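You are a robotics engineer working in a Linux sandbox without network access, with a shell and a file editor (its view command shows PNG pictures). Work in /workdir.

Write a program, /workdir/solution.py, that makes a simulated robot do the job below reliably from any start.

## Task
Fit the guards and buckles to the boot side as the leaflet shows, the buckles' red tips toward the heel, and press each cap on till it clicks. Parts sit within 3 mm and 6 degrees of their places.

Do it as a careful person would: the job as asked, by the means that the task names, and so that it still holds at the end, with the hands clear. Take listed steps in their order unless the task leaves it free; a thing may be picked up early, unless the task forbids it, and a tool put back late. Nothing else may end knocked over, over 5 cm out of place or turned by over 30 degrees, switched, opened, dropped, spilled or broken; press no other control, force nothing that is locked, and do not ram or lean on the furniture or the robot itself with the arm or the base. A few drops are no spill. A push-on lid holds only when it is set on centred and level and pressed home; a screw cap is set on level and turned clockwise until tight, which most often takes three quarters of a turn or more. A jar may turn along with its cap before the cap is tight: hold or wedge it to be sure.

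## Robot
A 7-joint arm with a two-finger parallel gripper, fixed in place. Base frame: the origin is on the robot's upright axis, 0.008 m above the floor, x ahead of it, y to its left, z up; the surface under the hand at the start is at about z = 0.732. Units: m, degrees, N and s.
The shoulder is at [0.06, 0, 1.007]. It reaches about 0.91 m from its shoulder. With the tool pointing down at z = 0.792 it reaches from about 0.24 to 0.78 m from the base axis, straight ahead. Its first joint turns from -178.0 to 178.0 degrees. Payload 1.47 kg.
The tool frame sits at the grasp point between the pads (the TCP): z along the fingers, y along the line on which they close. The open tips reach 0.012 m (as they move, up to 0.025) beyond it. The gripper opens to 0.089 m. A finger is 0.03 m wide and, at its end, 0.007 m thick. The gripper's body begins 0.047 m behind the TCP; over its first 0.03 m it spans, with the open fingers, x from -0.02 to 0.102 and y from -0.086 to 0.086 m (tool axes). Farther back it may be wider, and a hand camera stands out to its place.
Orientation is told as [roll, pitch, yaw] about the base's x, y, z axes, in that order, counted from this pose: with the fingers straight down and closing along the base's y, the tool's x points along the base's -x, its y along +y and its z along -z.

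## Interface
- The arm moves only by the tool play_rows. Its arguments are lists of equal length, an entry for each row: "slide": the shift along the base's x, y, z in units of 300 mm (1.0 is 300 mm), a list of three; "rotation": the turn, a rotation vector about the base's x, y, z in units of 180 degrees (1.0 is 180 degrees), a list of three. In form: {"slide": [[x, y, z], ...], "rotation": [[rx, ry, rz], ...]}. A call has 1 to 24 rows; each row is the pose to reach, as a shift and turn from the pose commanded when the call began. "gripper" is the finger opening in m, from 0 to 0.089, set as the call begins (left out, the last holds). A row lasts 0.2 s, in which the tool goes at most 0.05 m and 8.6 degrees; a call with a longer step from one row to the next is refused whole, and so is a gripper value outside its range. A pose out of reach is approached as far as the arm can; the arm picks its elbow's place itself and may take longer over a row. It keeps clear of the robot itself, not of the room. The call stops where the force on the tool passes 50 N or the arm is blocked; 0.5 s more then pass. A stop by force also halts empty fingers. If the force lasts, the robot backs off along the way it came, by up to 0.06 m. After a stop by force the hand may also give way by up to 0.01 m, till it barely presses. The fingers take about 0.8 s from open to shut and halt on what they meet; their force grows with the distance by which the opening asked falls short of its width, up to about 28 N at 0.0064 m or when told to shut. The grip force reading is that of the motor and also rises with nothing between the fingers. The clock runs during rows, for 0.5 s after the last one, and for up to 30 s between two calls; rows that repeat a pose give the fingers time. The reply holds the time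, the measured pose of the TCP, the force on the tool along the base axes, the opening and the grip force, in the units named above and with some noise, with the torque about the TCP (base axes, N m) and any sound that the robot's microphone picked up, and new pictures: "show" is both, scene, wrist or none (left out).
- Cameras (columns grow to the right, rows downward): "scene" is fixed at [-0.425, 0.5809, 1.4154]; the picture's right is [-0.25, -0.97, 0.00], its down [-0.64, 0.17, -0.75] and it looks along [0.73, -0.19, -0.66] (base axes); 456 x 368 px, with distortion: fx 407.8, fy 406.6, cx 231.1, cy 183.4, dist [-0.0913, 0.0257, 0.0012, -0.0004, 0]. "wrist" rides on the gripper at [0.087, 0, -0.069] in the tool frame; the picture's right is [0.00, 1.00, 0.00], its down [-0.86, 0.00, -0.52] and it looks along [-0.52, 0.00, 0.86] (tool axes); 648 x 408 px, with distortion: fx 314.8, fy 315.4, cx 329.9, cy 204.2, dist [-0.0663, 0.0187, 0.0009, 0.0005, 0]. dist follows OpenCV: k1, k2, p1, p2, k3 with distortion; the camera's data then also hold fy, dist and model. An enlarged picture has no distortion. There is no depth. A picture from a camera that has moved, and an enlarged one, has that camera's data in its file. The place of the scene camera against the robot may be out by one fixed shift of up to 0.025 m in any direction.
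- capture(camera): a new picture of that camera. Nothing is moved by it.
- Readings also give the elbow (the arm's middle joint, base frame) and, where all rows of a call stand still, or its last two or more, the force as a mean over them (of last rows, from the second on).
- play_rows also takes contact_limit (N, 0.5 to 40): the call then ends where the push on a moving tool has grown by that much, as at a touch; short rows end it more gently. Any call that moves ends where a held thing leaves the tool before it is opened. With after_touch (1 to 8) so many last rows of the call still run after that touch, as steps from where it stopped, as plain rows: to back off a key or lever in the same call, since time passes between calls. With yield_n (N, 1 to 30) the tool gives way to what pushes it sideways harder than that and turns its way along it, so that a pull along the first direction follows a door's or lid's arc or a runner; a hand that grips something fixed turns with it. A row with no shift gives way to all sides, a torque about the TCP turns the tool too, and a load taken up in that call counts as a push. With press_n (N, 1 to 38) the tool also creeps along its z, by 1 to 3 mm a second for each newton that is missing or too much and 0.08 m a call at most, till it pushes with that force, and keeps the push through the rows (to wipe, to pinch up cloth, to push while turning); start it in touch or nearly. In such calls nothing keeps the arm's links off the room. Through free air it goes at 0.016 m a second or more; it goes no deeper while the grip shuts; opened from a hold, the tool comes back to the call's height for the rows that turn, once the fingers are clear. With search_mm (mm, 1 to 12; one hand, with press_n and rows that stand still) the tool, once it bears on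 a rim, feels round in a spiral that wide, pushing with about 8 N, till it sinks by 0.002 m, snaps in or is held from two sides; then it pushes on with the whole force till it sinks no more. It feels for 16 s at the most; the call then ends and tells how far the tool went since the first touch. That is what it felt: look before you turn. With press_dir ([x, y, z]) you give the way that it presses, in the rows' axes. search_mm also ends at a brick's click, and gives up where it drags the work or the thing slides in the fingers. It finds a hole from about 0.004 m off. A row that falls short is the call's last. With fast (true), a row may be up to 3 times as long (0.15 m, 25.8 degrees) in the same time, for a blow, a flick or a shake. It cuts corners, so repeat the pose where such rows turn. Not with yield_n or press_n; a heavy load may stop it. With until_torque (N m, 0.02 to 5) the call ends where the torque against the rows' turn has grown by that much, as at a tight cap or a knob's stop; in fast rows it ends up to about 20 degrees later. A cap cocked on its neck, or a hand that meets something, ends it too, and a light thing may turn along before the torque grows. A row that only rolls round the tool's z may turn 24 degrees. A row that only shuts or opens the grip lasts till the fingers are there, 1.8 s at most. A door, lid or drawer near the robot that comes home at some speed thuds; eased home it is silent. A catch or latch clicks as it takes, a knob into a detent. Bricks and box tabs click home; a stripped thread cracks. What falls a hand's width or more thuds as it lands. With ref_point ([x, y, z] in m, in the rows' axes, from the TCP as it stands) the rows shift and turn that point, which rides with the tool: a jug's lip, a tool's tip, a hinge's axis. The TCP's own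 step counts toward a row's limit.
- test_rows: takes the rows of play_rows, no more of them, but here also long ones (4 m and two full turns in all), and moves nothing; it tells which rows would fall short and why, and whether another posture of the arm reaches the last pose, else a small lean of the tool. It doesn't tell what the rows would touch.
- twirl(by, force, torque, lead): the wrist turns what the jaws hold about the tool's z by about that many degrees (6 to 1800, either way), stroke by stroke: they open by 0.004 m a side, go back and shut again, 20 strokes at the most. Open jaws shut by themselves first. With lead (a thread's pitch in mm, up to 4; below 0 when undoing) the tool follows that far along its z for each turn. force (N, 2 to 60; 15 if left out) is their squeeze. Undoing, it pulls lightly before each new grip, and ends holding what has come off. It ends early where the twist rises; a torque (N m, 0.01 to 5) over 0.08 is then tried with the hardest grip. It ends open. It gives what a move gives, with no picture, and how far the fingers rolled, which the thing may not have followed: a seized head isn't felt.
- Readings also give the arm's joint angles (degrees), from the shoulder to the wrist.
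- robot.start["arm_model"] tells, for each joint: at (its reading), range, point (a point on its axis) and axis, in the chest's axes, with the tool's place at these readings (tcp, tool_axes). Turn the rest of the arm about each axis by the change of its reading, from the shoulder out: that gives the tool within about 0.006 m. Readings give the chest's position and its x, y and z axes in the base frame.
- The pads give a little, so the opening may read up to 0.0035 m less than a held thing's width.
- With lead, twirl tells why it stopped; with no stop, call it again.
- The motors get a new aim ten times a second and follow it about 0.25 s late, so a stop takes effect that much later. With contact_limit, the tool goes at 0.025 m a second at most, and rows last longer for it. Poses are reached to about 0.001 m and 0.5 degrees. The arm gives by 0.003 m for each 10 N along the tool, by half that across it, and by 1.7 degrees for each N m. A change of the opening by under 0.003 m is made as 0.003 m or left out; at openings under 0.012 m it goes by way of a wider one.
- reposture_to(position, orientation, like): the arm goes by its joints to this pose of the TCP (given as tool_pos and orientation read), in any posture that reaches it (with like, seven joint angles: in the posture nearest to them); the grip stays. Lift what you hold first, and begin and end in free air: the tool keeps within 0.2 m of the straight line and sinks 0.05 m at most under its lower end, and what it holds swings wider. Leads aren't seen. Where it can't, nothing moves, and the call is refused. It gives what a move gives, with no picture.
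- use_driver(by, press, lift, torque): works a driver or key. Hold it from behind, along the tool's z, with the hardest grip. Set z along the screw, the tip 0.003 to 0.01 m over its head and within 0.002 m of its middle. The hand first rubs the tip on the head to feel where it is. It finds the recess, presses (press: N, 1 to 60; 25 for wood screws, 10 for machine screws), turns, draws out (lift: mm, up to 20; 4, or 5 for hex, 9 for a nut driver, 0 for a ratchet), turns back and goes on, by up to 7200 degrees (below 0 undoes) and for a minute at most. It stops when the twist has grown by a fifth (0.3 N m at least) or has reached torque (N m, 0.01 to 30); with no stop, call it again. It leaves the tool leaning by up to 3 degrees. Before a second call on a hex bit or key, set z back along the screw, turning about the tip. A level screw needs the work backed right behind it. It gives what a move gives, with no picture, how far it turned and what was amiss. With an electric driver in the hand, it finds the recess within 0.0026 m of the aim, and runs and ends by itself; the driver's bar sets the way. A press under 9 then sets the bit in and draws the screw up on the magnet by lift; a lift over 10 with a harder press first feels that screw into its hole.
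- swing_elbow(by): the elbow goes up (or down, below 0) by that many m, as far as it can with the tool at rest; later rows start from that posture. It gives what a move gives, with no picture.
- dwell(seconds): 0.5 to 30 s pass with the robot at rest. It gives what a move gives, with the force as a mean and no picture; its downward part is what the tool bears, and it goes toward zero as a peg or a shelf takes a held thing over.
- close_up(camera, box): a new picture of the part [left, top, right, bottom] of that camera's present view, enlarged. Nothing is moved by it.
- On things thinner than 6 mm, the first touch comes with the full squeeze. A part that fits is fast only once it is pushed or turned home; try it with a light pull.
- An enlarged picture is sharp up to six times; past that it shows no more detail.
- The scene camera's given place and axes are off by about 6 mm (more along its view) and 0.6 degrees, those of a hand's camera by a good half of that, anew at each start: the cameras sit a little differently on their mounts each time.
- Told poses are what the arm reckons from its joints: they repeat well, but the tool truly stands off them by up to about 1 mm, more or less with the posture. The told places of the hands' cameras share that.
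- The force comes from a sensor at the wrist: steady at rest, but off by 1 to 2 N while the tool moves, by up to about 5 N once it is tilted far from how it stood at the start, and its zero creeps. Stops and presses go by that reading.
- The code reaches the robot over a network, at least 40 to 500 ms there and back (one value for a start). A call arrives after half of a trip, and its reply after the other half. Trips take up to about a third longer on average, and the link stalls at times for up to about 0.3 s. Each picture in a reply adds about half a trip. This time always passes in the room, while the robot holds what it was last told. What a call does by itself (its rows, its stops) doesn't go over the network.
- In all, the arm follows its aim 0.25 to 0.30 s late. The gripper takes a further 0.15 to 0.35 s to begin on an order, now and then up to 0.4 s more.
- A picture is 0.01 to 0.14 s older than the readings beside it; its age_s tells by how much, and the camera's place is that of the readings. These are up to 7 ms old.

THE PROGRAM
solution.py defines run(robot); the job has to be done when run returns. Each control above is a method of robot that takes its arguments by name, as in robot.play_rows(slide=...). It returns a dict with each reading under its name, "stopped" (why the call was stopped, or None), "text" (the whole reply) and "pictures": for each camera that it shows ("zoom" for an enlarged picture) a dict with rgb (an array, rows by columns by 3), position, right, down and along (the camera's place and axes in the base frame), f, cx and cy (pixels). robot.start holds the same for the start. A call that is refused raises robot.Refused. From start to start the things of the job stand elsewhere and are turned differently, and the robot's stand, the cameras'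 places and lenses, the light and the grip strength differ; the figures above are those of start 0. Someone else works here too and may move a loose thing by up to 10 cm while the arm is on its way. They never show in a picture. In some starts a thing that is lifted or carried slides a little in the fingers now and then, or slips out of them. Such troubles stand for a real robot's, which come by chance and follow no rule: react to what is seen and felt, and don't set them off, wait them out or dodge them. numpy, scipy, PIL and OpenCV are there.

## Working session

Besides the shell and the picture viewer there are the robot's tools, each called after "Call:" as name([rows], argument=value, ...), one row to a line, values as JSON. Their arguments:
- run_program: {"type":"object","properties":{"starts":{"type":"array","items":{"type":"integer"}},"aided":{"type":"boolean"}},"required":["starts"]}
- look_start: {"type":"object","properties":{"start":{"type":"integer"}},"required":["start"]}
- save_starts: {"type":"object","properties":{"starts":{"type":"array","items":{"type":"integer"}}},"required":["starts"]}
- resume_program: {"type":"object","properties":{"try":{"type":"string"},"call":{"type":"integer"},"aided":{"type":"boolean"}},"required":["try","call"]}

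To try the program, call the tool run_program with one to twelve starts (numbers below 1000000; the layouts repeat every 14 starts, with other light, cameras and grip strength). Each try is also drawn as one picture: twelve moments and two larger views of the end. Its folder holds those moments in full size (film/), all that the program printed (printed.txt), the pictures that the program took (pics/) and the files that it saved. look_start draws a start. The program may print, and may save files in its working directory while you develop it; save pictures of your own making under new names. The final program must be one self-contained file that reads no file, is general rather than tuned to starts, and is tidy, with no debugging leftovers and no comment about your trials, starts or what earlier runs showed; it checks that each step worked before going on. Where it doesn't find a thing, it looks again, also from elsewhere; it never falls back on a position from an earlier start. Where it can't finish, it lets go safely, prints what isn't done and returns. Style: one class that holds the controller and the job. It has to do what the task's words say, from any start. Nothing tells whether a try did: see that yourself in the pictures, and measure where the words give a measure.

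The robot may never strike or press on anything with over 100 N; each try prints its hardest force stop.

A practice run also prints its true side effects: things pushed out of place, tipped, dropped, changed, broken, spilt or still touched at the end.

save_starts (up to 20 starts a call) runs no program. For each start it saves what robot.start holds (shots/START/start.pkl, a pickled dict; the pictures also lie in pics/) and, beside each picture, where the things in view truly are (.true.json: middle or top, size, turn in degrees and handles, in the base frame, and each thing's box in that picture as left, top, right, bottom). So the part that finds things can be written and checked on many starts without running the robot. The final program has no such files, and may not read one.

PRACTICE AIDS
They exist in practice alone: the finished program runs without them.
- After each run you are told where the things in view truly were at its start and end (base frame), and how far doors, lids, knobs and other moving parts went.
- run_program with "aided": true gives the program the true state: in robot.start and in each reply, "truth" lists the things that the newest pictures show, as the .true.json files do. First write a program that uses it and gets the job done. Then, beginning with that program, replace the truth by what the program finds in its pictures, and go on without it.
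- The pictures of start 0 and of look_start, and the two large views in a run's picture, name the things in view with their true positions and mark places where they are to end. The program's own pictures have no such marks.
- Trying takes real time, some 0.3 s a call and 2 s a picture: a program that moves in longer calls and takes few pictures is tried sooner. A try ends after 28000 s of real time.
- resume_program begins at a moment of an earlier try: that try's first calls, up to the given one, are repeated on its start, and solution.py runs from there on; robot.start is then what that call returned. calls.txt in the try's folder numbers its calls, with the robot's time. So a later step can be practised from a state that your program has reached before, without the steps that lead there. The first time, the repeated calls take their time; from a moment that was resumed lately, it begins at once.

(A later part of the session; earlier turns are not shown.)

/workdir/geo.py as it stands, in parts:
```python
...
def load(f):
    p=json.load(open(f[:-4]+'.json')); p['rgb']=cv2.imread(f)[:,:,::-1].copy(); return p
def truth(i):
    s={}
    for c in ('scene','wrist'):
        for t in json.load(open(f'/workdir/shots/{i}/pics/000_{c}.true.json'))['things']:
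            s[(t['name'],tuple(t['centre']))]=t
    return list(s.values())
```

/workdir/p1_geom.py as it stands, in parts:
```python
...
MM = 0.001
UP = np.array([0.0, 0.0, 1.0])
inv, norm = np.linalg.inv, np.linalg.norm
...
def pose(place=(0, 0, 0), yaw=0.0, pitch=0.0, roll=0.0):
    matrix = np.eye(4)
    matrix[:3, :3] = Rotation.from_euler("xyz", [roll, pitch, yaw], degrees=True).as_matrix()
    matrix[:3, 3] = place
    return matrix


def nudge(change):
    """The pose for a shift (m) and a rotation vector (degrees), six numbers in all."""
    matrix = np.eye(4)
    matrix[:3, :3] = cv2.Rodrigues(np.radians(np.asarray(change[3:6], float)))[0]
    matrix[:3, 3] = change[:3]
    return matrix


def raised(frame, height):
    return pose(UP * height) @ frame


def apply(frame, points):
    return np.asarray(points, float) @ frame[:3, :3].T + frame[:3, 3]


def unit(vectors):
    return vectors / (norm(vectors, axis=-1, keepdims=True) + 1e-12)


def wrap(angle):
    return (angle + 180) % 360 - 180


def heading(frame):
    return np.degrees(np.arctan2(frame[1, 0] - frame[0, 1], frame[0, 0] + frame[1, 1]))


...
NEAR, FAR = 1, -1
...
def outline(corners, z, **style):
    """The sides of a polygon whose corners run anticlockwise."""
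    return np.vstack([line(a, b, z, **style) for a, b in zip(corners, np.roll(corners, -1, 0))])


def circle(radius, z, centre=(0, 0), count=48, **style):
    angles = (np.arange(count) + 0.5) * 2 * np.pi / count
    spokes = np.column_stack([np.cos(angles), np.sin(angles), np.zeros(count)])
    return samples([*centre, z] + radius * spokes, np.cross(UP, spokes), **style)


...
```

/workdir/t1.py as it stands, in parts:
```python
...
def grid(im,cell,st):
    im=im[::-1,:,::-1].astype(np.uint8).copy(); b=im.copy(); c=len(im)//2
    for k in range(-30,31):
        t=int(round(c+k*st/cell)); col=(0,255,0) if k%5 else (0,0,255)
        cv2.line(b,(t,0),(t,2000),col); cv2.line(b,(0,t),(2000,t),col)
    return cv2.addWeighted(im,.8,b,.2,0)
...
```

```bash
cd /workdir && cat geo.py mont.py shapefit.py && sed -n '/^class D/,$p' exp_base.py && sed -n '/^def run/,$p' solution.py
```

```text
import numpy as np, cv2, json, pickle
def camR(p): return np.array([p['right'],p['down'],p['along']],float).T
def project(p,X):
    X=np.asarray(X,float); q=(X-np.array(p['position']))@camR(p)
    z=np.maximum(q[...,2],1e-3); x=q[...,0]/z; y=q[...,1]/z
    ok=(q[...,2]>1e-3)&(x*x+y*y<2.2)
    if 'dist' in p:
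        k1,k2,p1,p2,k3=p['dist']; r2=x*x+y*y; g=1+k1*r2+k2*r2*r2+k3*r2**3
        x,y=x*g+2*p1*x*y+p2*(r2+2*x*x), y*g+p1*(r2+2*y*y)+2*p2*x*y
    u=p['f']*x+p['cx']; v=p.get('fy',p['f'])*y+p['cy']
    return np.stack([np.where(ok,u,-1e4),np.where(ok,v,-1e4)],-1)
def rays(p,uv):
    uv=np.asarray(uv,float).reshape(-1,1,2)
    K=np.array([[p['f'],0,p['cx']],[0,p.get('fy',p['f']),p['cy']],[0,0,1]])
    n=cv2.undistortPoints(uv,K,np.array(p.get('dist',np.zeros(5)),float)).reshape(-1,2)
    return np.c_[n,np.ones(len(n))]@camR(p).T
def onplane(p,uv,z):
    d=rays(p,uv); o=np.array(p['position']); return o+d*((z-o[2])/d[:,2])[:,None]
def ortho(p,c,half,res,z,yaw=0):
    n=int(2*half/res); a=(np.arange(n)-(n-1)/2)*res
    U,V=np.meshgrid(a,-a); cs,sn=np.cos(np.radians(yaw)),np.sin(np.radians(yaw))
    X=np.stack([c[0]+cs*U-sn*V,c[1]+sn*U+cs*V,np.full_like(U,z)],-1)
    m=project(p,X).astype(np.float32)
    return cv2.remap(p['rgb'],m[...,0],m[...,1],cv2.INTER_LINEAR)
def load(f):
    p=json.load(open(f[:-4]+'.json')); p['rgb']=cv2.imread(f)[:,:,::-1].copy(); return p
def truth(i):
    s={}
    for c in ('scene','wrist'):
        for t in json.load(open(f'/workdir/shots/{i}/pics/000_{c}.true.json'))['things']:
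            s[(t['name'],tuple(t['centre']))]=t
    return list(s.values())
import sys,cv2,numpy as np
def mont(files,out,cols=3,scale=1.0):
    ims=[cv2.imread(f) if isinstance(f,str) else f for f in files]
    h=max(i.shape[0] for i in ims);w=max(i.shape[1] for i in ims)
    rows=(len(ims)+cols-1)//cols
    M=np.zeros((rows*h,cols*w,3),np.uint8)
    for k,i in enumerate(ims):
        y,x=k//cols*h,k%cols*w
        M[y:y+i.shape[0],x:x+i.shape[1]]=i
        if isinstance(files[k],str): cv2.putText(M,files[k].split('/')[-1][:-4],(x+3,y+14),0,0.45,(0,255,255),1)
    if scale!=1: M=cv2.resize(M,None,fx=scale,fy=scale,interpolation=cv2.INTER_AREA if scale<1 else cv2.INTER_CUBIC)
    cv2.imwrite(out,M)
if __name__=='__main__':
    mont(sys.argv[4:],sys.argv[1],int(sys.argv[2]),float(sys.argv[3]))
exec(open('p1_geom.py').read()+open('p3_vis.py').read())
import geo,pickle,glob
from mont import mont
from scipy.optimize import least_squares
np.set_printoptions(precision=2,suppress=True,linewidth=200)
x,X,a=pickle.load(open('tmp/ba.pkl','rb')); MOUNT=nudge(np.r_[x[:3],np.degrees(x[3:6])])
def V(n,run='005'): return make_view(geo.load(glob.glob(f'runs/{run}_*/pics/{n:03d}_*.png')[0]))
def draw(v,model,F):
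    im=v.rgb[:,:,::-1].astype(np.uint8).copy()
    for p in project(v,apply(F,visible_edges(v,model,F)[:,:3])): cv2.circle(im,tuple(int(round(a*16)) for a in p),12,(255,0,255),-1,cv2.LINE_AA,4)
    return im
def shapefit(name,make,p0,views,T,yaws=(0,),spr=(1,1,.3,.2,.2,1),psig=1.0,reaches=(1,.6,.4,.3,.25)):
    p0=np.array(p0,float); p=p0.copy(); Fs=[]
    for v in views:
        F=inv(v.told@MOUNT)@T
        if name!='boot': F,_=sweep(v,make(p),F,0.004,yaws,0.0004)
        Fs.append(F)
    F0=list(Fs); E=np.zeros((len(views),6)); spr=np.multiply(spr,[MM]*3+[1]*3)
    for reach in reaches:
        m0=make(p); M=[match_edges(v,m0,F,reach*MM) for v,F in zip(views,Fs)]
        # derivative of sample points with the shape numbers
        D=[]
        for v,F,m in zip(views,Fs,M):
            d=[]
            for k in range(len(p)):
                for h in (1e-6,-1e-6):
                    q=p.copy(); q[k]+=h; e=visible_edges(v,make(q),F)[:,:3]
                    if e.shape==m.points.shape: break
                d.append((e-m.points)/h if e.shape==m.points.shape else 0*m.points)
            D.append(np.array(d))
        def res(z):
            dp=z[:len(p)]; E=z[len(p):].reshape(-1,6)
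            r=np.concatenate([((project(m.view,apply(F@nudge(e*spr),m.points+np.tensordot(dp,d,1)))-m.found)*m.normals).sum(1)/(0.2*m.span) for m,F,e,d in zip(M,F0,E,D)])
            w=np.concatenate([m.weight for m in M])
            return np.r_[np.sign(r)*np.sqrt(np.log1p(r*r)*w),E.ravel(),(p+dp-p0)/psig]
        o=least_squares(res,np.r_[0*p,E.ravel()],max_nfev=15); p=p+o.x[:len(p)]; E=o.x[len(p):].reshape(-1,6)
        Fs=[F@nudge(e*spr) for F,e in zip(F0,E)]
    print(name,p)
    out=[]
    for v,F in zip(views,Fs):
        G,s=refine(v,make(p),F,(2,2,2,2,2,2),(.4,.25)); W=v.told@MOUNT@G
        print('   ',W[:3,3]*1e3,Rotation.from_matrix(W[:3,:3]).as_euler('xyz',degrees=True),round(s,2)); out.append(draw(v,make(p),G))
    return out
NS=SimpleNamespace
if __name__=='__main__':
    ims=[]
    def guard(L,W,h):
        return lambda p:NS(edges=np.vstack([flange(L+p[5],W+p[6],p[0],h+p[7]),block(-p[1],p[1],p[2],p[3],p[4])]),hides=[((-p[1]+.5,-p[2]+.5,0),(p[1]-.5,p[2]-.5,p[3]-1.5))],level=3)
    ims+=shapefit('blue',guard(36,15,27),[10,15,14,13.5,2.5,0,0,0],[V(n) for n in (128,131,133,135,138)],pose((.365,.317,.743),-81))[:2]
    ims+=shapefit('white',guard(46,12,37),[9,25.5,11.5,13.5,2.5,0,0,0],[V(n) for n in (144,146,148,151,153)],pose((.513,.326,.743),-35))[:2]
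    def buckle(p):
        sl=[outline(rectangle(p[8]+k*p[9]-p[10],p[8]+k*p[9]+p[10],p[11]),p[12],shade=1,trim=0.4) for k in (-1,0,1)]
        return NS(edges=np.vstack([flange(37,10.5,p[0],28),block(p[1],p[2],p[3],p[4],1.5),block(p[5],p[1],p[6],p[7],1.5),*sl]),hides=[((-16.5,-9.5,0),(16,9.5,13))],level=3)
    ims+=shapefit('buckle',buckle,[8,-8,16.5,10,15,-17.5,10,14,2.2,5.2,1,7.5,15],[V(n) for n in (159,161,164,166,168)]+[V(11,'004')],pose((.477,.45,.743),0))[:3]
    ims+=shapefit('yellow',lambda p:NS(edges=np.vstack([circle(p[0],p[1],count=90),circle(p[2],p[3],side=NEAR),circle(p[4],p[5],count=24,shade=1)]),hides=[],level=8),[25.4,8,26,0.6,2.5,7.4],[V(n) for n in (174,177,179,181,183)],pose((.53,-.097,.743)))[:1]
    ims+=shapefit('grey',lambda p:NS(edges=np.vstack([circle(p[0],p[1],count=90),circle(p[0],0,side=NEAR),circle(p[2],p[3],count=24,shade=1)]),hides=[],level=7),[28,6.5,2.5,10],[V(n) for n in (189,192,194,196,198)]+[V(30,'004')],pose((.683,-.226,.743)))[:1]
    cap=lambda p:NS(edges=np.vstack([circle(p[0],p[1]),circle(p[2],0,side=NEAR),circle(p[3],p[4],side=NEAR,shade=-1)]),hides=[],level=8)
    ims+=shapefit('cap',cap,[6.5,8.3,6.5,6.5,4.8],[V(n) for n in (204,206,209,211,213)],pose((.383,-.16,.747)),reaches=(.6,.4,.3,.2,.15))[:2]
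    ims+=shapefit('red',cap,[10,8.3,10,10,4.8],[V(22,'004')],pose((.427,-.201,.747)),reaches=(.6,.4,.3,.2,.15))
    mont(ims,'tmp/m.png',3)
    C=[(-82,-87),(191,-88),(197,-56),(166,-30),(96,-2),(58,39),(51,98),(66,189),(-76,197),(-74,130),(-60,37),(-86,-31)]
    posts=[(-34,165),(22,165),(-34,117),(22,117),(-34,69),(22,69),(-62,-64),(-8,-64),(95,-65),(169,-65)]
    def boot(p):
        c=p[:24].reshape(12,2)
        return NS(edges=np.vstack([outline(c,p[24],gap=4,trim=13,side=FAR,shade=1),outline(c,p[25],gap=4,trim=13,side=NEAR,shade=1),circle(2,22.3,count=12,shade=-1),*[circle(2,7.7,q,count=12,shade=-1) for q in posts]]),hides=[],level=0)
    o=shapefit('boot',boot,np.r_[np.ravel(C),0,-3],[V(n) for n in (2,7,12,16,24,28,33,37,42,50,58,62,1,10,47,49)],pose((*X[6,:2],.7609),-84.27),spr=(.1,.1,.1,.03,.03,.03),reaches=(3,2,1,.5,.5))
    mont(o[:6],'tmp/m2.png',3)
class D:
    def __init__(s,r): s.r=r; s.last=r.start
    def hand(s): return pose(s.last['tool_pos'],*s.last['orientation'][::-1])
    def log(s,tag):
        L=s.last; print(tag,L['time_s'],apply(inv(s.ref),L['tool_pos'])*1e3,'F',np.round(L.get('mean force',L['force']),1),*[l[:30] if 'stopped in row' in l else l for l in L['text'].split('chest axes')[-1].split('\n')[1:]],L.get('heard',''))
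    def go(s,T,step=0.04,hold=0,tag=None,**k):
        H=s.hand(); d=T[:3,3]-H[:3,3]; w=Rotation.from_matrix(T[:3,:3]@H[:3,:3].T).as_rotvec(degrees=True)
        s.rel(d,w,step,hold,tag,**k)
    def rel(s,d,w=(0,0,0),step=0.04,hold=0,tag=None,**k):
        d=np.array(d,float); w=np.array(w,float)
        n=int(max(1,np.ceil(norm(d)/step),np.ceil(norm(w)/8.3)))
        f=np.r_[np.arange(1,n+1)/n,np.ones(hold)]
        s.last=s.r.play_rows(slide=(f[:,None]*d/0.3).tolist(),rotation=(f[:,None]*w/180).tolist(),**k)
        if tag: s.log(tag)
    def zoom(s,u,v,k): s.r.close_up(camera='wrist',box=[int(u-324/k),int(v-204/k),int(u+324/k),int(v+204/k)])
def run(robot):
    d=D(robot); B=pose((.3991,.1649,.7609),-84.27); d.ref=B
    M=SimpleNamespace(edges=np.vstack([flange(36.05,15.05,6.1,27),block(-15,15,14,13.4,2.6)]),hides=[((-14.5,-13.5,0),(14.5,13.5,12))],level=3)
    fix=nudge([-.000561,.002296,-.007082,-.037,.005,-.188])
    def inhand():
        v=make_view(robot.close_up(camera='wrist',box=[200,170,460,334])['pictures']['zoom'],)
        C=inv(v.told@fix)@d.hand(); v.blinds=[(C,((-15,14,-25),(15,21,20))),(C,((-15,-21,-25),(15,-14,20)))]
        F,s=refine(v,M,C@pose((0,0,-.027)),(2,1,2,1,4,1),(2,1,.5,.3,.2)); H=inv(C)@F
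        print('   held',H[:3,3]*1e3,Rotation.from_matrix(H[:3,:3]).as_euler('xyz',degrees=True),round(s,2))
    G=pose((.3654,.3166,.743),-81.25)
    d.go(raised(G,0.12),gripper=0.089,show='wrist',hold=2)
    v=make_view(d.last['pictures']['wrist']); C=v.told@fix
    F,sc=sweep(v,M,inv(C)@G,0.1,range(-30,31,3),0.001); F,sh=refine(v,M,F,(2,2,.5,.2,.2,3),(2,1,.5)); G=C@F; G=pose(G[:3,3],heading(G)); print(G[:3,3]*1e3,sc,sh)
    d.go(raised(G,0.06),gripper=0.042); d.go(raised(G,0.002+ext(.03)),step=0.01)
    d.rel((0,0,0),gripper=0.0); inhand()
    d.go(raised(G,0.075),step=0.02)
    S=raised(B@pose((-.035,-.064,0)),0.002+ext(.03)); d.ref=S
    d.go(raised(S,0.025))
    for mode in 'abc':
      for off in ((0,0),(.8,0),(0,-.8),(-1.5,0),(0,1.5)):
        print(mode,off); T=S@pose((off[0]*MM,off[1]*MM,0))
        d.go(raised(T,0.012))
        d.go(raised(T,-0.001),tag=' in',step=0.001,contact_limit=4)
        if d.hand()[2,3]-S[2,3]>0.002:
            if mode=='a':
                for k in range(2): d.rel((0,0,-0.0009),hold=2,tag='  push')
            if mode=='b':
                a=np.arange(1,25)*np.pi/4; r=np.linspace(0.4,1.8,24)*MM
                d.last=robot.play_rows(slide=(np.c_[r*np.cos(a),r*np.sin(a),0*a]/0.3).tolist(),rotation=[[0,0,0]]*24,press_n=2.5); d.log('  wig')
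            if mode=='c':
                d.last=robot.play_rows(slide=[[0,0,0]]*3,rotation=[[0,0,0]]*3,press_n=4,search_mm=3); d.log('  search')
        d.rel((0,0,S[2,3]+0.014-d.hand()[2,3]),step=0.004); inhand()
    d.go(raised(S,0.012)); d.go(raised(S,0),tag=' in',step=0.001,contact_limit=8)
    d.rel((0,0,0),gripper=0.038,tag='open')
    d.go(raised(S,0.05))
```

View /workdir/start0/pics/000_scene.png

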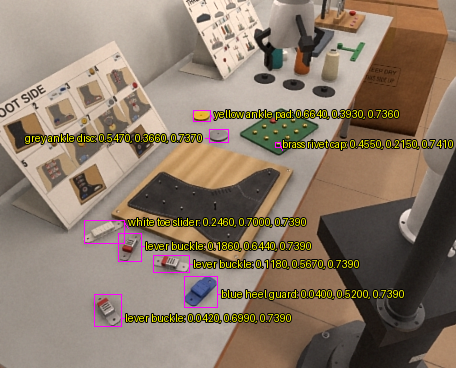

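View /workdir/start0/pics/000_wrist.png

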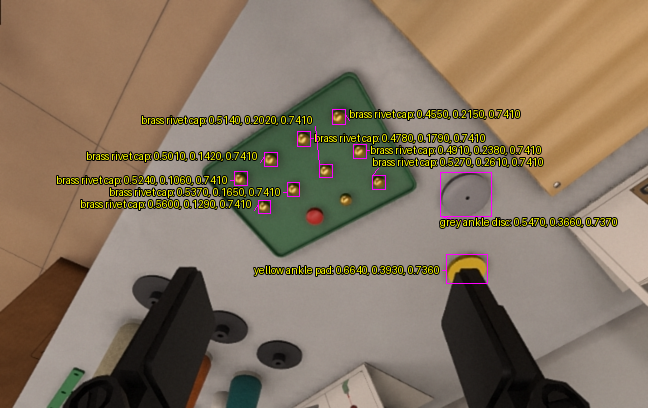

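```bash
cd /workdir && cat t1.py; ls tmp runs; python3 - <<'E'
import geo,pickle,json
import numpy as np
s=pickle.load(open('shots/3/start.pkl','rb'))
print({k:v for k,v in s.items() if k not in('pictures','text')})
print(s['pictures']['wrist'].keys())
for t in geo.truth(3)[:4]: print(t)
E
```

```text
from shapefit import *
def grid(im,cell,st):
    im=im[::-1,:,::-1].astype(np.uint8).copy(); b=im.copy(); c=len(im)//2
    for k in range(-30,31):
        t=int(round(c+k*st/cell)); col=(0,255,0) if k%5 else (0,0,255)
        cv2.line(b,(t,0),(t,2000),col); cv2.line(b,(0,t),(2000,t),col)
    return cv2.addWeighted(im,.8,b,.2,0)
v=make_view(geo.load('runs/003_start10/pics/001_zoom.png'))
a=grid(plan_view(v,inv(v.told)@pose((.70101,.07258,.745),-81.97,0,60.7),0.22,0.0005)[0],0.0005,0.01)[200:460]
v=V(19,'004'); b=grid(plan_view(v,inv(v.told@MOUNT)@pose((.384,-.1817,.750),-88),0.11,0.0005)[0],0.0005,0.01)
v=V(212); b2=grid(plan_view(v,inv(v.told@MOUNT)@pose((.384,-.1817,.750),-88),0.11,0.0005)[0],0.0005,0.01)
v=V(25,'004'); c=grid(plan_view(v,inv(v.told)@pose((.424,-.16,.79),-25,0,90),0.11,0.0005)[0],0.0005,0.01)
d=pickle.load(open('shots/8/start.pkl','rb')); v=make_view(d['pictures']['scene'])
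e=grid(plan_view(v,inv(v.told)@pose(np.array(d['tool_pos'])+[0,0,.1],0,0,90),0.22,0.001)[0],0.001,0.01)
top=np.hstack([b,b2,c,e]); A=np.zeros((260,top.shape[1],3),np.uint8); A[:,:881]=a
cv2.imwrite('tmp/m.png',np.vstack([top,A]))
def guard(L,W,h,ribs,ry):
    def f(p):
        R=[outline(rectangle(x-p[4],x+p[4],ry),z,trim=1,side=NEAR,shade=s) for x in ribs for z,s in ((p[5],-1),(p[6],1))]
        return NS(edges=np.vstack([flange(L,W,6.05,h),block(-p[0],p[0],p[1],p[2],p[3]),*R]),hides=[((-p[0]+.5,-p[1]+.5,0),(p[0]-.5,p[1]-.5,12))],level=3)
    return f
import io,contextlib
for a in (('blue',guard(36.05,15.05,27,(-10,0,10),11),[15,14,13.3,2.5,1.2,14,13.3],[V(n) for n in (128,131,133,135,138)]+[V(6,'004')],pose((.365,.317,.743),-81)),
 ('white',guard(46.05,12.05,37,(-20,-12,-4,4,12,20),8),[25,11,13.3,2.5,1.2,14,13.3],[V(n) for n in (144,146,148,151,153)],pose((.513,.326,.743),-35))): shapefit(*a)
def tray(p): return NS(edges=np.vstack([outline(rectangle(-p[0],p[0],p[1]),0,gap=4,trim=12,side=NEAR),outline(rectangle(-p[0],p[0],p[1]),p[2],gap=4,trim=12,side=FAR)]),hides=[],level=4)
shapefit('tray',tray,[97,72,7],[V(19,'004'),V(24,'004'),V(212),V(207),V(205)],pose((.384,-.1817,.743),-88),reaches=(4,3,2,1,1))
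runs:
002_start1
003_start10
004_start10
005_start10
006_start10
007_start10
008_start10

tmp:
ba.pkl
m.png
m2.png
scenes.png
wrists.png
{'stopped': None, 'time_s': 0.0, 'tool_pos': [0.4232, 0.0665, 1.0988], 'orientation': [0.0, 0.0, -0.1], 'force': [0.0, 0.0, 0.0], 'moment': [0.0, 0.0, 0.0], 'width': 0.0889, 'finger_force': 0.1, 'joint angles': [84.1, -40.8, -49.4, 114.0, -29.9, 94.5, -139.9], 'elbow': [0.083, -0.1689, 1.251], 'chest position': [0.0, 0.0001, 1.007], 'chest axes': [[1.0, -0.0004, 0.0], [0.0004, 1.0, 0.0], [0.0, 0.0, 1.0]], 'arm_model': {'at': [84.15, -40.84, -49.45, 114.04, -29.88, 94.54, -139.94], 'range': [[-175.0, 175.0], [-116.0, 118.0], [-175.0, 175.0], [-3.0, 181.0], [-175.0, 175.0], [-95.0, 178.0], [-175.0, 175.0]], 'point': [[0.06, 0.0, 0.0], [0.06, 0.0, 0.0], [0.0405, -0.1906, 0.2217], [0.0828, -0.169, 0.244], [0.3649, 0.0176, 0.3384], [0.3649, 0.0176, 0.3384], [0.4232, 0.0665, 0.2415]], 'axis': [[0.0, 0.0, 1.0], [-0.9948, 0.102, 0.0], [-0.0667, -0.6505, 0.7566], [-0.5881, 0.6381, 0.4969], [0.7633, 0.6411, 0.0801], [-0.6432, 0.7657, 0.0004], [0.0005, 0.0009, -1.0]], 'slides': [False, False, False, False, False, False, False], 'tcp': [0.4232, 0.0666, 0.0917], 'tool_axes': [[-1.0, 0.0005, -0.0005], [0.0005, 1.0, 0.0009], [0.0005, 0.0009, -1.0]]}}
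dict_keys(['position', 'right', 'down', 'along', 'f', 'cx', 'cy', 'fy', 'dist', 'model', 'age_s', 'rgb'])
{'name': 'blue heel guard', 'centre': [0.473, 0.35, 0.752], 'size': [0.072, 0.03, 0.014], 'yaw': 176.0, 'tilt': 0, 'foot_top_z': [0.745, 0.759], 'box': [515, 105, 554, 158]}
{'name': 'white toe slider', 'centre': [0.563, 0.525, 0.752], 'size': [0.092, 0.024, 0.014], 'yaw': -48.0, 'tilt': 0, 'foot_top_z': [0.745, 0.759], 'box': [592, 168, 654, 209]}
{'name': 'lever buckle', 'centre': [0.343, 0.215, 0.753], 'size': [0.074, 0.021, 0.015], 'yaw': 94.0, 'tilt': 0, 'foot_top_z': [0.745, 0.76], 'box': [425, 11, 491, 37]}
{'name': 'lever buckle', 'centre': [0.318, 0.412, 0.753], 'size': [0.074, 0.021, 0.015], 'yaw': 130.0, 'tilt': 0, 'foot_top_z': [0.745, 0.76], 'box': [592, -6, 656, 34]}
```

```bash
cd /workdir && python3 mont.py tmp/m.png 4 1 $(for i in 0 1 2 3 4 5 6 7 8 9 10 11 12 13; do echo shots/$i/pics/000_scene.png; done)
```

```text
(no output)
```

View /workdir/tmp/m.png

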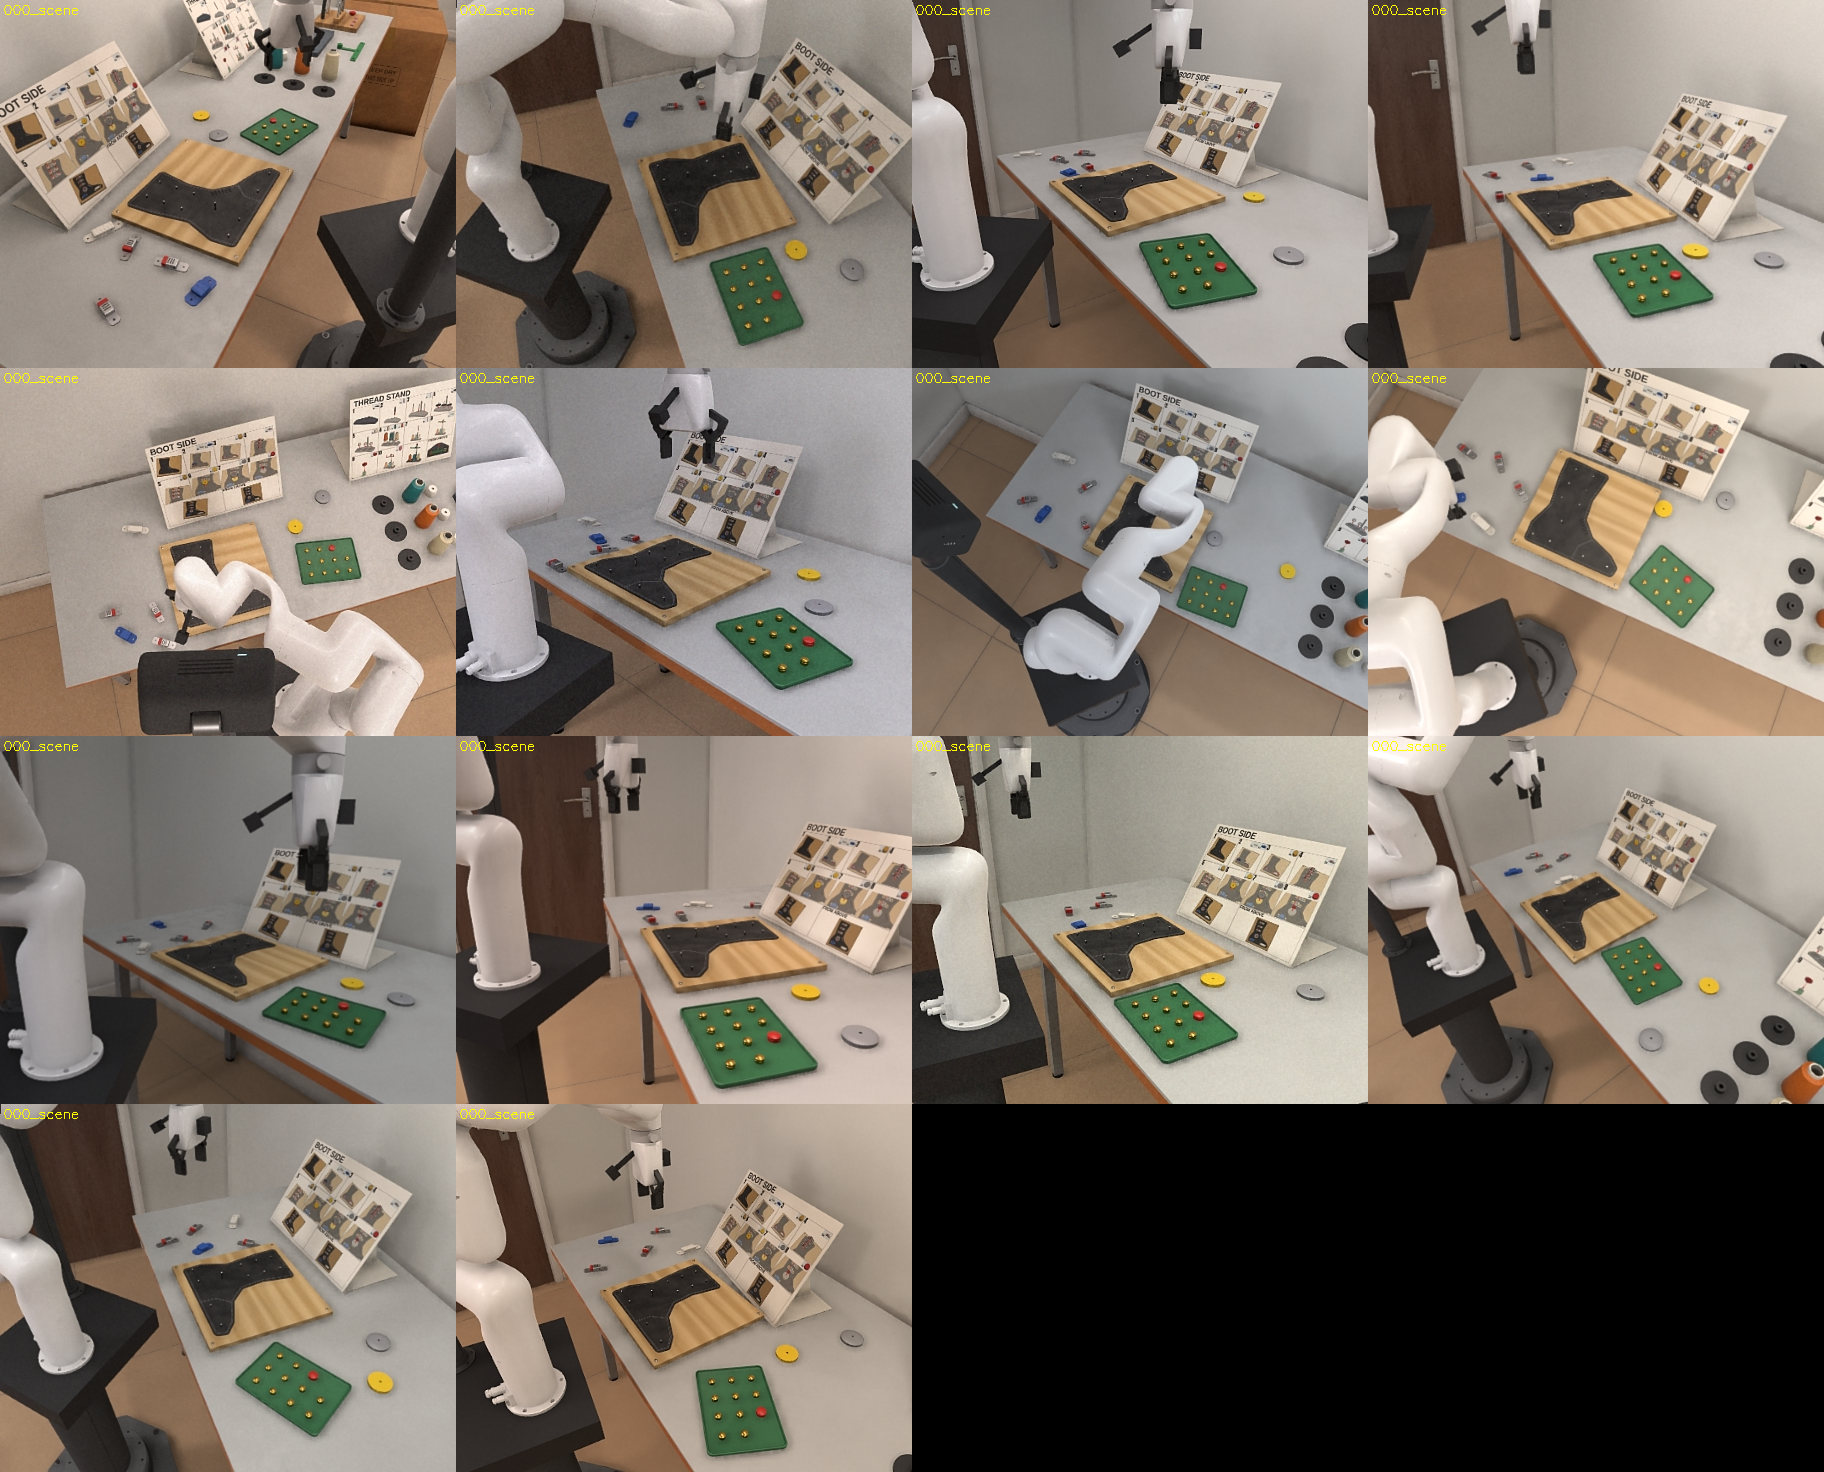

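```bash
cd /workdir && mkdir -p old && cp p1_geom.py p3_vis.py shapefit.py t1.py t2.py old/ && cat > p3_vis.py <<'E'
# ---------------------------------------------------------------- vision
# Poses in this part are in the camera's frame. A solid is a pair: pose, box (two corners, mm).

def make_view(picture):
    """An undistorted picture with its camera's data."""
    left, _, right = np.linalg.svd(np.array([picture[k] for k in ("right", "down", "along")]).T)
    told = pose(picture["position"])
    told[:3, :3] = left @ right
    lens = np.array([[picture["f"], 0, picture["cx"]],
                     [0, picture.get("fy", picture["f"]), picture["cy"]], [0, 0, 1]])
    rgb = cv2.GaussianBlur(np.asarray(picture["rgb"], np.float32), (0, 0), 0.6)
    if "dist" in picture:
        rgb = cv2.undistort(rgb, lens, np.array(picture["dist"], float))
    return SimpleNamespace(rgb=rgb, told=told, lens=lens, size=np.array(rgb.shape[1::-1]), blinds=[])


def project(view, points):
    scaled = points @ view.lens.T
    return scaled[..., :2] / np.maximum(scaled[..., 2:], 1e-4)


def sight_lines(view, pixels):
    return np.insert(np.asarray(pixels, float), 2, 1, axis=-1) @ inv(view.lens).T


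def colours(image, pixels, border=cv2.BORDER_REPLICATE):
    return cv2.remap(image, pixels.astype(np.float32), None, cv2.INTER_LINEAR, borderMode=border)


def in_sight(view, points, blinds=()):
    """Which points lie in the picture with no solid in front of them."""
    pixels = project(view, points)
    seen = ((pixels > 3) & (pixels < view.size - 4)).all(-1)
    for frame, box in [*view.blinds, *blinds]:
        eye = inv(frame)[:3, 3]
        rays = points @ frame[:3, :3] + 1e-12
        first, second = ((np.array(corner) * MM - eye) / rays for corner in box)
        enter, leave = np.minimum(first, second).max(-1), np.maximum(first, second).min(-1)
        seen &= (enter > leave) | (enter > 0.998) | (leave < 0)
    return seen


def visible_edges(view, model, frame):
    """The edge samples that show when the model has this pose, and their normals in the picture."""
    edges = model.edges.copy()
    to_eye = unit(inv(frame)[:3, 3] - edges[:, :3])
    facing = (to_eye * edges[:, 6:9]).sum(1)
    across = unit(np.cross(edges[:, 3:6], to_eye))
    across *= np.sign((across * edges[:, 6:9]).sum(1, keepdims=True))
    edges[:, :3] += across * edges[:, 9:10]
    edges[:, 6:9] = across
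    edges = edges[facing * edges[:, 10] >= 0]
    edges = edges[in_sight(view, apply(frame, edges[:, :3]), [(frame, box) for box in model.hides])]
    pixels, ahead, outside = (project(view, apply(frame, edges[:, :3] + 1e-5 * step))
                              for step in (0, edges[:, 3:6], edges[:, 6:9]))
    normals = unit(ahead - pixels)[:, ::-1] * [1, -1]
    return edges, normals * np.sign((normals * (outside - pixels)).sum(1, keepdims=True))


def match_edges(view, model, frame, reach):
    """For each visible sample, the likeliest edge in the picture within reach (mm) across it."""
    edges, normals = visible_edges(view, model, frame)
    if not len(edges):
        return None
    points = apply(frame, edges[:, :3])
    pixels = project(view, points)
    span = max(2.0, reach * MM * view.lens[0, 0] / np.median(points[:, 2]))
    step = max(0.5, span / 12)
    offsets = np.arange(-round(span / step) - 2, round(span / step) + 3) * step
    image = cv2.GaussianBlur(view.rgb, (0, 0), 0.6 * step) if step > 1 else view.rgb
    probes = pixels[:, None] + offsets[:, None] * normals[:, None]
    tangents = normals[:, None, ::-1] * [1, -1]
    profile = sum(colours(image, probes + k * tangents) for k in (-1.5, 0, 1.5)) / 3
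    slope = profile[:, 2:] - profile[:, :-2]
    shade = edges[:, 11:12]
    strength = np.where(shade == 0, norm(slope, axis=2), 1.7 * shade * slope.mean(2))
    before, here, after = strength[:, :-2], strength[:, 1:-1], strength[:, 2:]
    peaks = np.where((here >= before) & (here > after) & (here > 2.5), here, 0)
    best = (np.sqrt(peaks) * np.exp(-(offsets[2:-2] / span) ** 2)).argmax(1)
    before, here, after, peak = (a[np.arange(len(best)), best] for a in (before, here, after, peaks))
    fraction = 0.5 * (before - after) / np.minimum(before - 2 * here + after, -1e-6)
    shift = offsets[best + 2] + step * np.clip(fraction, -0.5, 0.5)
    return SimpleNamespace(view=view, points=edges[:, :3], normals=normals, span=span,
                           found=pixels + shift[:, None] * normals, weight=peak / (peak + 8))


def fit(views, model, placed, spread, reaches):
    """Fit numbers, spread about zero, so that placed(numbers, view) lays the model on its edges.

    Returns the numbers and the share of the visible samples that lie on an edge.
    """
    def errors(scaled):
        return np.concatenate([
            ((project(m.view, apply(placed(scaled * spread, m.view), m.points)) - m.found)
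             * m.normals).sum(1) / (0.2 * m.span) for m in matches])

    scaled, prior = np.zeros(len(spread)), np.eye(len(spread))
    for reach in reaches:
        matches = [match_edges(view, model, placed(scaled * spread, view), reach) for view in views]
        matches = [m for m in matches if m]
        if sum(len(m.points) for m in matches) < 12:
            return scaled * spread, 0.0
        trust = np.concatenate([m.weight for m in matches])
        error = errors(scaled)
        slopes = np.column_stack([(errors(scaled + 1e-3 * d) - error) / 1e-3 for d in prior])
        for softness in (3, 2, 1, 1, 1):
            weighted = slopes.T * trust / (1 + (error / softness) ** 2)
            scaled = scaled - np.linalg.solve(weighted @ slopes + prior, weighted @ error + scaled)
            error = errors(scaled)
    return scaled * spread, np.mean((np.abs(error) < 2) & (trust > 0))


def refine(view, model, frame, spread, reaches):
    """Settle a model's pose, which is good to about spread (mm and degrees, in its own axes)."""
    change, share = fit([view], model, lambda x, _: frame @ nudge(x), spread, reaches)
    return frame @ nudge(change), share


def sweep(view, model, frame, turns, spans, cell):
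    """Try the model at these turns, and shifted by up to spans in steps of cell (mm).

    Returns the pose at which the picture's edges run most like the model's, and that likeness.
    """
    scale = min(1.0, frame[2, 3] / (cell * MM * view.lens[0, 0]))
    small = cv2.resize(view.rgb, None, fx=scale, fy=scale, interpolation=cv2.INTER_AREA)
    gx, gy = (cv2.Sobel(small, cv2.CV_32F, *order) / 8 for order in ((1, 0), (0, 1)))
    xx, yy, xy = (cv2.GaussianBlur(np.einsum("ijk,ijk->ij", a, b), (0, 0), 0.6)
                  for a, b in ((gx, gx), (gy, gy), (gx, gy)))
    field = np.dstack([xx - yy, 2 * xy]) / (xx + yy + 20)[..., None]
    lens = np.array([[scale, 0, (scale - 1) / 2], [0, scale, (scale - 1) / 2], [0, 0, 1]]) @ view.lens
    shifts = grid([np.arange(-(span // cell), span // cell + 1) * cell * MM for span in spans])
    moves = np.float32(lens @ frame[:3, :3] @ shifts.T)
    best, best_score = frame, 0.0
    for turn in turns:
        edges, normals = visible_edges(view, model, frame @ turn)
        if len(edges) < 0.2 * len(model.edges):
            continue
        u, v, w = moves[..., None] + np.float32(lens @ apply(frame @ turn, edges[:, :3]).T)[:, None]
        found = cv2.remap(field, u / w, v / w, cv2.INTER_LINEAR).reshape(len(shifts), -1)
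        x, y = np.float32(normals.T)
        scores = found @ np.column_stack([x * x - y * y, 2 * x * y]).ravel() / len(edges)
        if scores.max() > best_score:
            best, best_score = frame @ pose(shifts[scores.argmax()]) @ turn, scores.max()
    return best, best_score


E
python3 - <<'E'
s=open('/workdir/p1_geom.py').read()
s=s.replace('''    """The pose for a shift (m) and a rotation vector (degrees), six numbers in all."""''','''    """The pose for a shift (mm) and a rotation vector (degrees), six numbers in all."""''')
s=s.replace("matrix[:3, 3] = change[:3]","matrix[:3, 3] = np.multiply(change[:3], MM)")
s=s.replace('''def raised(frame, height):
    return pose(UP * height) @ frame
''','''def at(x=0.0, y=0.0, z=0.0, **turn):
    """A pose whose place is given in millimetres."""
    return pose(np.multiply([x, y, z], MM), **turn)


def raised(frame, millimetres):
    return at(z=millimetres) @ frame
''')
s=s.replace('''def wrap(angle):''','''def grid(ticks):
    return np.stack(np.meshgrid(*ticks), -1).reshape(-1, len(ticks))


def wrap(angle):''')
open('/workdir/p1_geom.py','w').write(s)
E
cat > p2_models.py <<'E'
# ---------------------------------------------------------------- the things
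# The boot's frame: the foot of the ankle post, x toward the toe, y up the shaft.

BOOT_CORNERS = [(-83, -89), (192, -89), (199, -57), (167, -30), (97, -2), (59, 38),
                (52, 98), (67, 190), (-78, 198), (-75, 128), (-61, 38), (-87, -32)]
GUARD_POSTS = [(-62, -64), (-8, -64), (95, -65), (169, -65)]
BUCKLE_POSTS = [(x, y) for y in (165, 117, 69) for x in (-34, 22)]
TABLE, WOOD = -18, -3

BOOT = SimpleNamespace(hides=[], edges=np.vstack([
    outline(BOOT_CORNERS, -0.8, gap=4, trim=13, side=FAR, shade=1),
    outline(BOOT_CORNERS, -2.7, gap=4, trim=13, side=NEAR, shade=1),
    circle(2, 22.3, count=12, shade=-1),
    *(circle(2, 7.7, post, count=12, shade=-1) for post in GUARD_POSTS + BUCKLE_POSTS)]))


E
cat > pA.py <<'E'
SHOULDER = np.array([0.06, 0.0, 1.007])


def tip_depth(width):
    return np.sqrt(55 ** 2 - (width / 2 - 8.9) ** 2) - 29.9


def finger_boxes(width):
    half, tip = width / 2, -tip_depth(width)
    boxes = [((-20, -42 - half, 25), (20, 42 + half, 75))]
    for side in (-1, 1):
        boxes += [((-15, side * half, tip), (15, side * (half + 7.5), tip + 13)),
                  ((-15, side * half, tip + 13), (15, side * (half + 13), 25))]
    return boxes


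def azimuth(frame):
    x, y, _ = frame[:3, 3] - SHOULDER
    return np.degrees(np.arctan2(y, x))


class BootFitter:
    def __init__(self, robot):
        self.robot, self.reading = robot, robot.start
        self.aim = self.hand
        self.told_mount = inv(self.hand) @ make_view(robot.start["pictures"]["wrist"]).told
        self.mount_error = np.eye(4)

    @property
    def hand(self):
        return pose(self.reading["tool_pos"], *self.reading["orientation"][::-1])

    def move(self, target, step=40, rest=0, unwind=False, **options):
        first, last = (np.r_[f[:3, 3], Rotation.from_matrix(f[:3, :3]).as_euler("ZYX", degrees=True)]
                       for f in (self.aim, target))
        last[3] = first[3] + wrap(last[3] - first[3])
        if unwind:
            roll = self.reading["joint angles"][6] + azimuth(target) - azimuth(self.aim) + first[3] - last[3]
            last[3] += roll - wrap(roll)
        count = int(max(norm(last[:3] - first[:3]) / (step * MM), norm(last[3:] - first[3:]) / 8)) + 1
        path = [pose(row[:3], *row[3:]) for row in np.linspace(first, last, count + 1)[1:]] + [target] * rest
        for begin in range(0, len(path), 21):
            rows = np.array(path[begin:begin + 21])
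            turns = Rotation.from_matrix(rows[:, :3, :3] @ self.aim[:3, :3].T)
            self.reading = self.robot.play_rows(slide=((rows[:, :3, 3] - self.aim[:3, 3]) / 0.3).tolist(),
                                                rotation=(turns.as_rotvec() / np.pi).tolist(), **options)
            self.aim = self.hand
        print(self.reading['time_s'], np.round((self.hand[:3,3]-target[:3,3])/MM,1), self.reading['joint angles'], 'pred J7', round(wrap(azimuth(target)-180-heading(target))), self.reading['stopped'])

    def view(self, picture):
        view = make_view(picture)
        view.camera = view.told @ self.mount_error
        hand = inv(self.told_mount @ self.mount_error)
        view.blinds = [(hand, box) for box in finger_boxes(self.reading["width"] / MM)]
        return view

    def look(self):
        r = self.robot.capture(camera="wrist")
        LOG.append((r["pictures"]["wrist"], r.get('truth'), self.reading['width']))
        return self.view(r["pictures"]["wrist"])

    def look_from(self, spot, distance, yaw, pitch):
        """Look at a spot from this far."""
        hand = pose(yaw=yaw, pitch=pitch)
        hand[:3, 3] = spot - apply(hand @ self.told_mount, [0, 0, distance * MM])
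        self.move(hand, rest=1, unwind=True)
        return self.look()

    def find_boot(self):
        self.move(raised(self.aim, max(0, 1100 - self.aim[2, 3] / MM)))
        start = azimuth(self.aim)
        for bearing in start + np.array([0, 35, -35, 70, -70]):
            spot = apply(pose([*SHOULDER[:2], 0.76], bearing), [0.4, 0, 0])
            view = self.look_from(spot, 480, bearing + 180, 31)
            grey = view.rgb.max(2)
            pixels = grid([np.arange(n) for n in view.size]).reshape(*grey.shape, 2)
            dark = (grey < 0.55 * np.percentile(grey, 75)) & (np.ptp(view.rgb, axis=2) < 25) & in_sight(view, sight_lines(view, pixels) * 0.48)
            depth = cv2.distanceTransform(cv2.medianBlur(np.uint8(dark), 7), cv2.DIST_L2, 5)
            for _ in range(3):
                _, thick, _, pixel = cv2.minMaxLoc(depth)
                if thick < 20: break
                cv2.circle(depth, pixel, 70, 0, -1)
                seed = inv(view.camera) @ pose(apply(view.camera, sight_lines(view, pixel) * 0.48))
                frame, score = sweep(view, BOOT, seed, [pose(yaw=y) for y in range(0, 360, 4)], (70, 70, 0), 5)
                frame, share = refine(view, BOOT, frame, (10, 10, 20, .3, .3, 3), (10, 6, 3, 2))
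                count = len(visible_edges(view, BOOT, frame)[0])
                print('boot', bearing, pixel, thick, score, share, count)
                if share > 0.6 and count > 230:
                    self.board = view.camera @ frame
                    return
        raise RuntimeError

    def calibrate(self):
        board = pose(self.board[:3, 3], heading(self.board))
        views = [self.look_from(apply(board, [x * MM, y * MM, 0]), distance, heading(board) + yaw, pitch)
                 for x, y, distance, yaw, pitch in ((30, 10, 260, -90, 35), (30, 0, 240, -90, 0), (10, 40, 240, 180, -8), (10, 40, 230, 180, 35),
                                                    (70, 40, 230, 0, 35), (60, 40, 240, 0, -8))]
        x, share = fit(views, BOOT, lambda x, view: inv(view.told @ nudge(x[6:])) @ board @ nudge(x[:6]),
                       (10, 10, 15, .1, .1, 2, 4, 4, 6, .4, .4, .4), (12, 8, 5, 3, 2, 1, 1))
        self.board, self.mount_error = board @ nudge(x[:6]), nudge(x[6:])
        print('calib', np.round(x, 2), share, self.board[:3, 3], heading(self.board))


LOG = []
def run(robot):
    import pickle
    job = BootFitter(robot)
    try:
        job.find_boot()
        job.calibrate()
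        B = job.board
        for x, y, d, yaw, pitch in ((350, 40, 380, 0, 25), (520, 80, 400, 0, 12), (70, 60, 400, -90, 40), (-230, 50, 380, 180, 25), (-400, 70, 400, 180, 12)):
            job.look_from(apply(B, [x * MM, y * MM, TABLE * MM]), d, heading(B) + yaw, pitch)
    finally:
        pickle.dump((LOG, getattr(job,'board',None), job.mount_error, job.told_mount), open('survey.pkl', 'wb'))
E
cat p1_geom.py p2_models.py p3_vis.py pA.py > solution.py; nproc
```

```text
2
```

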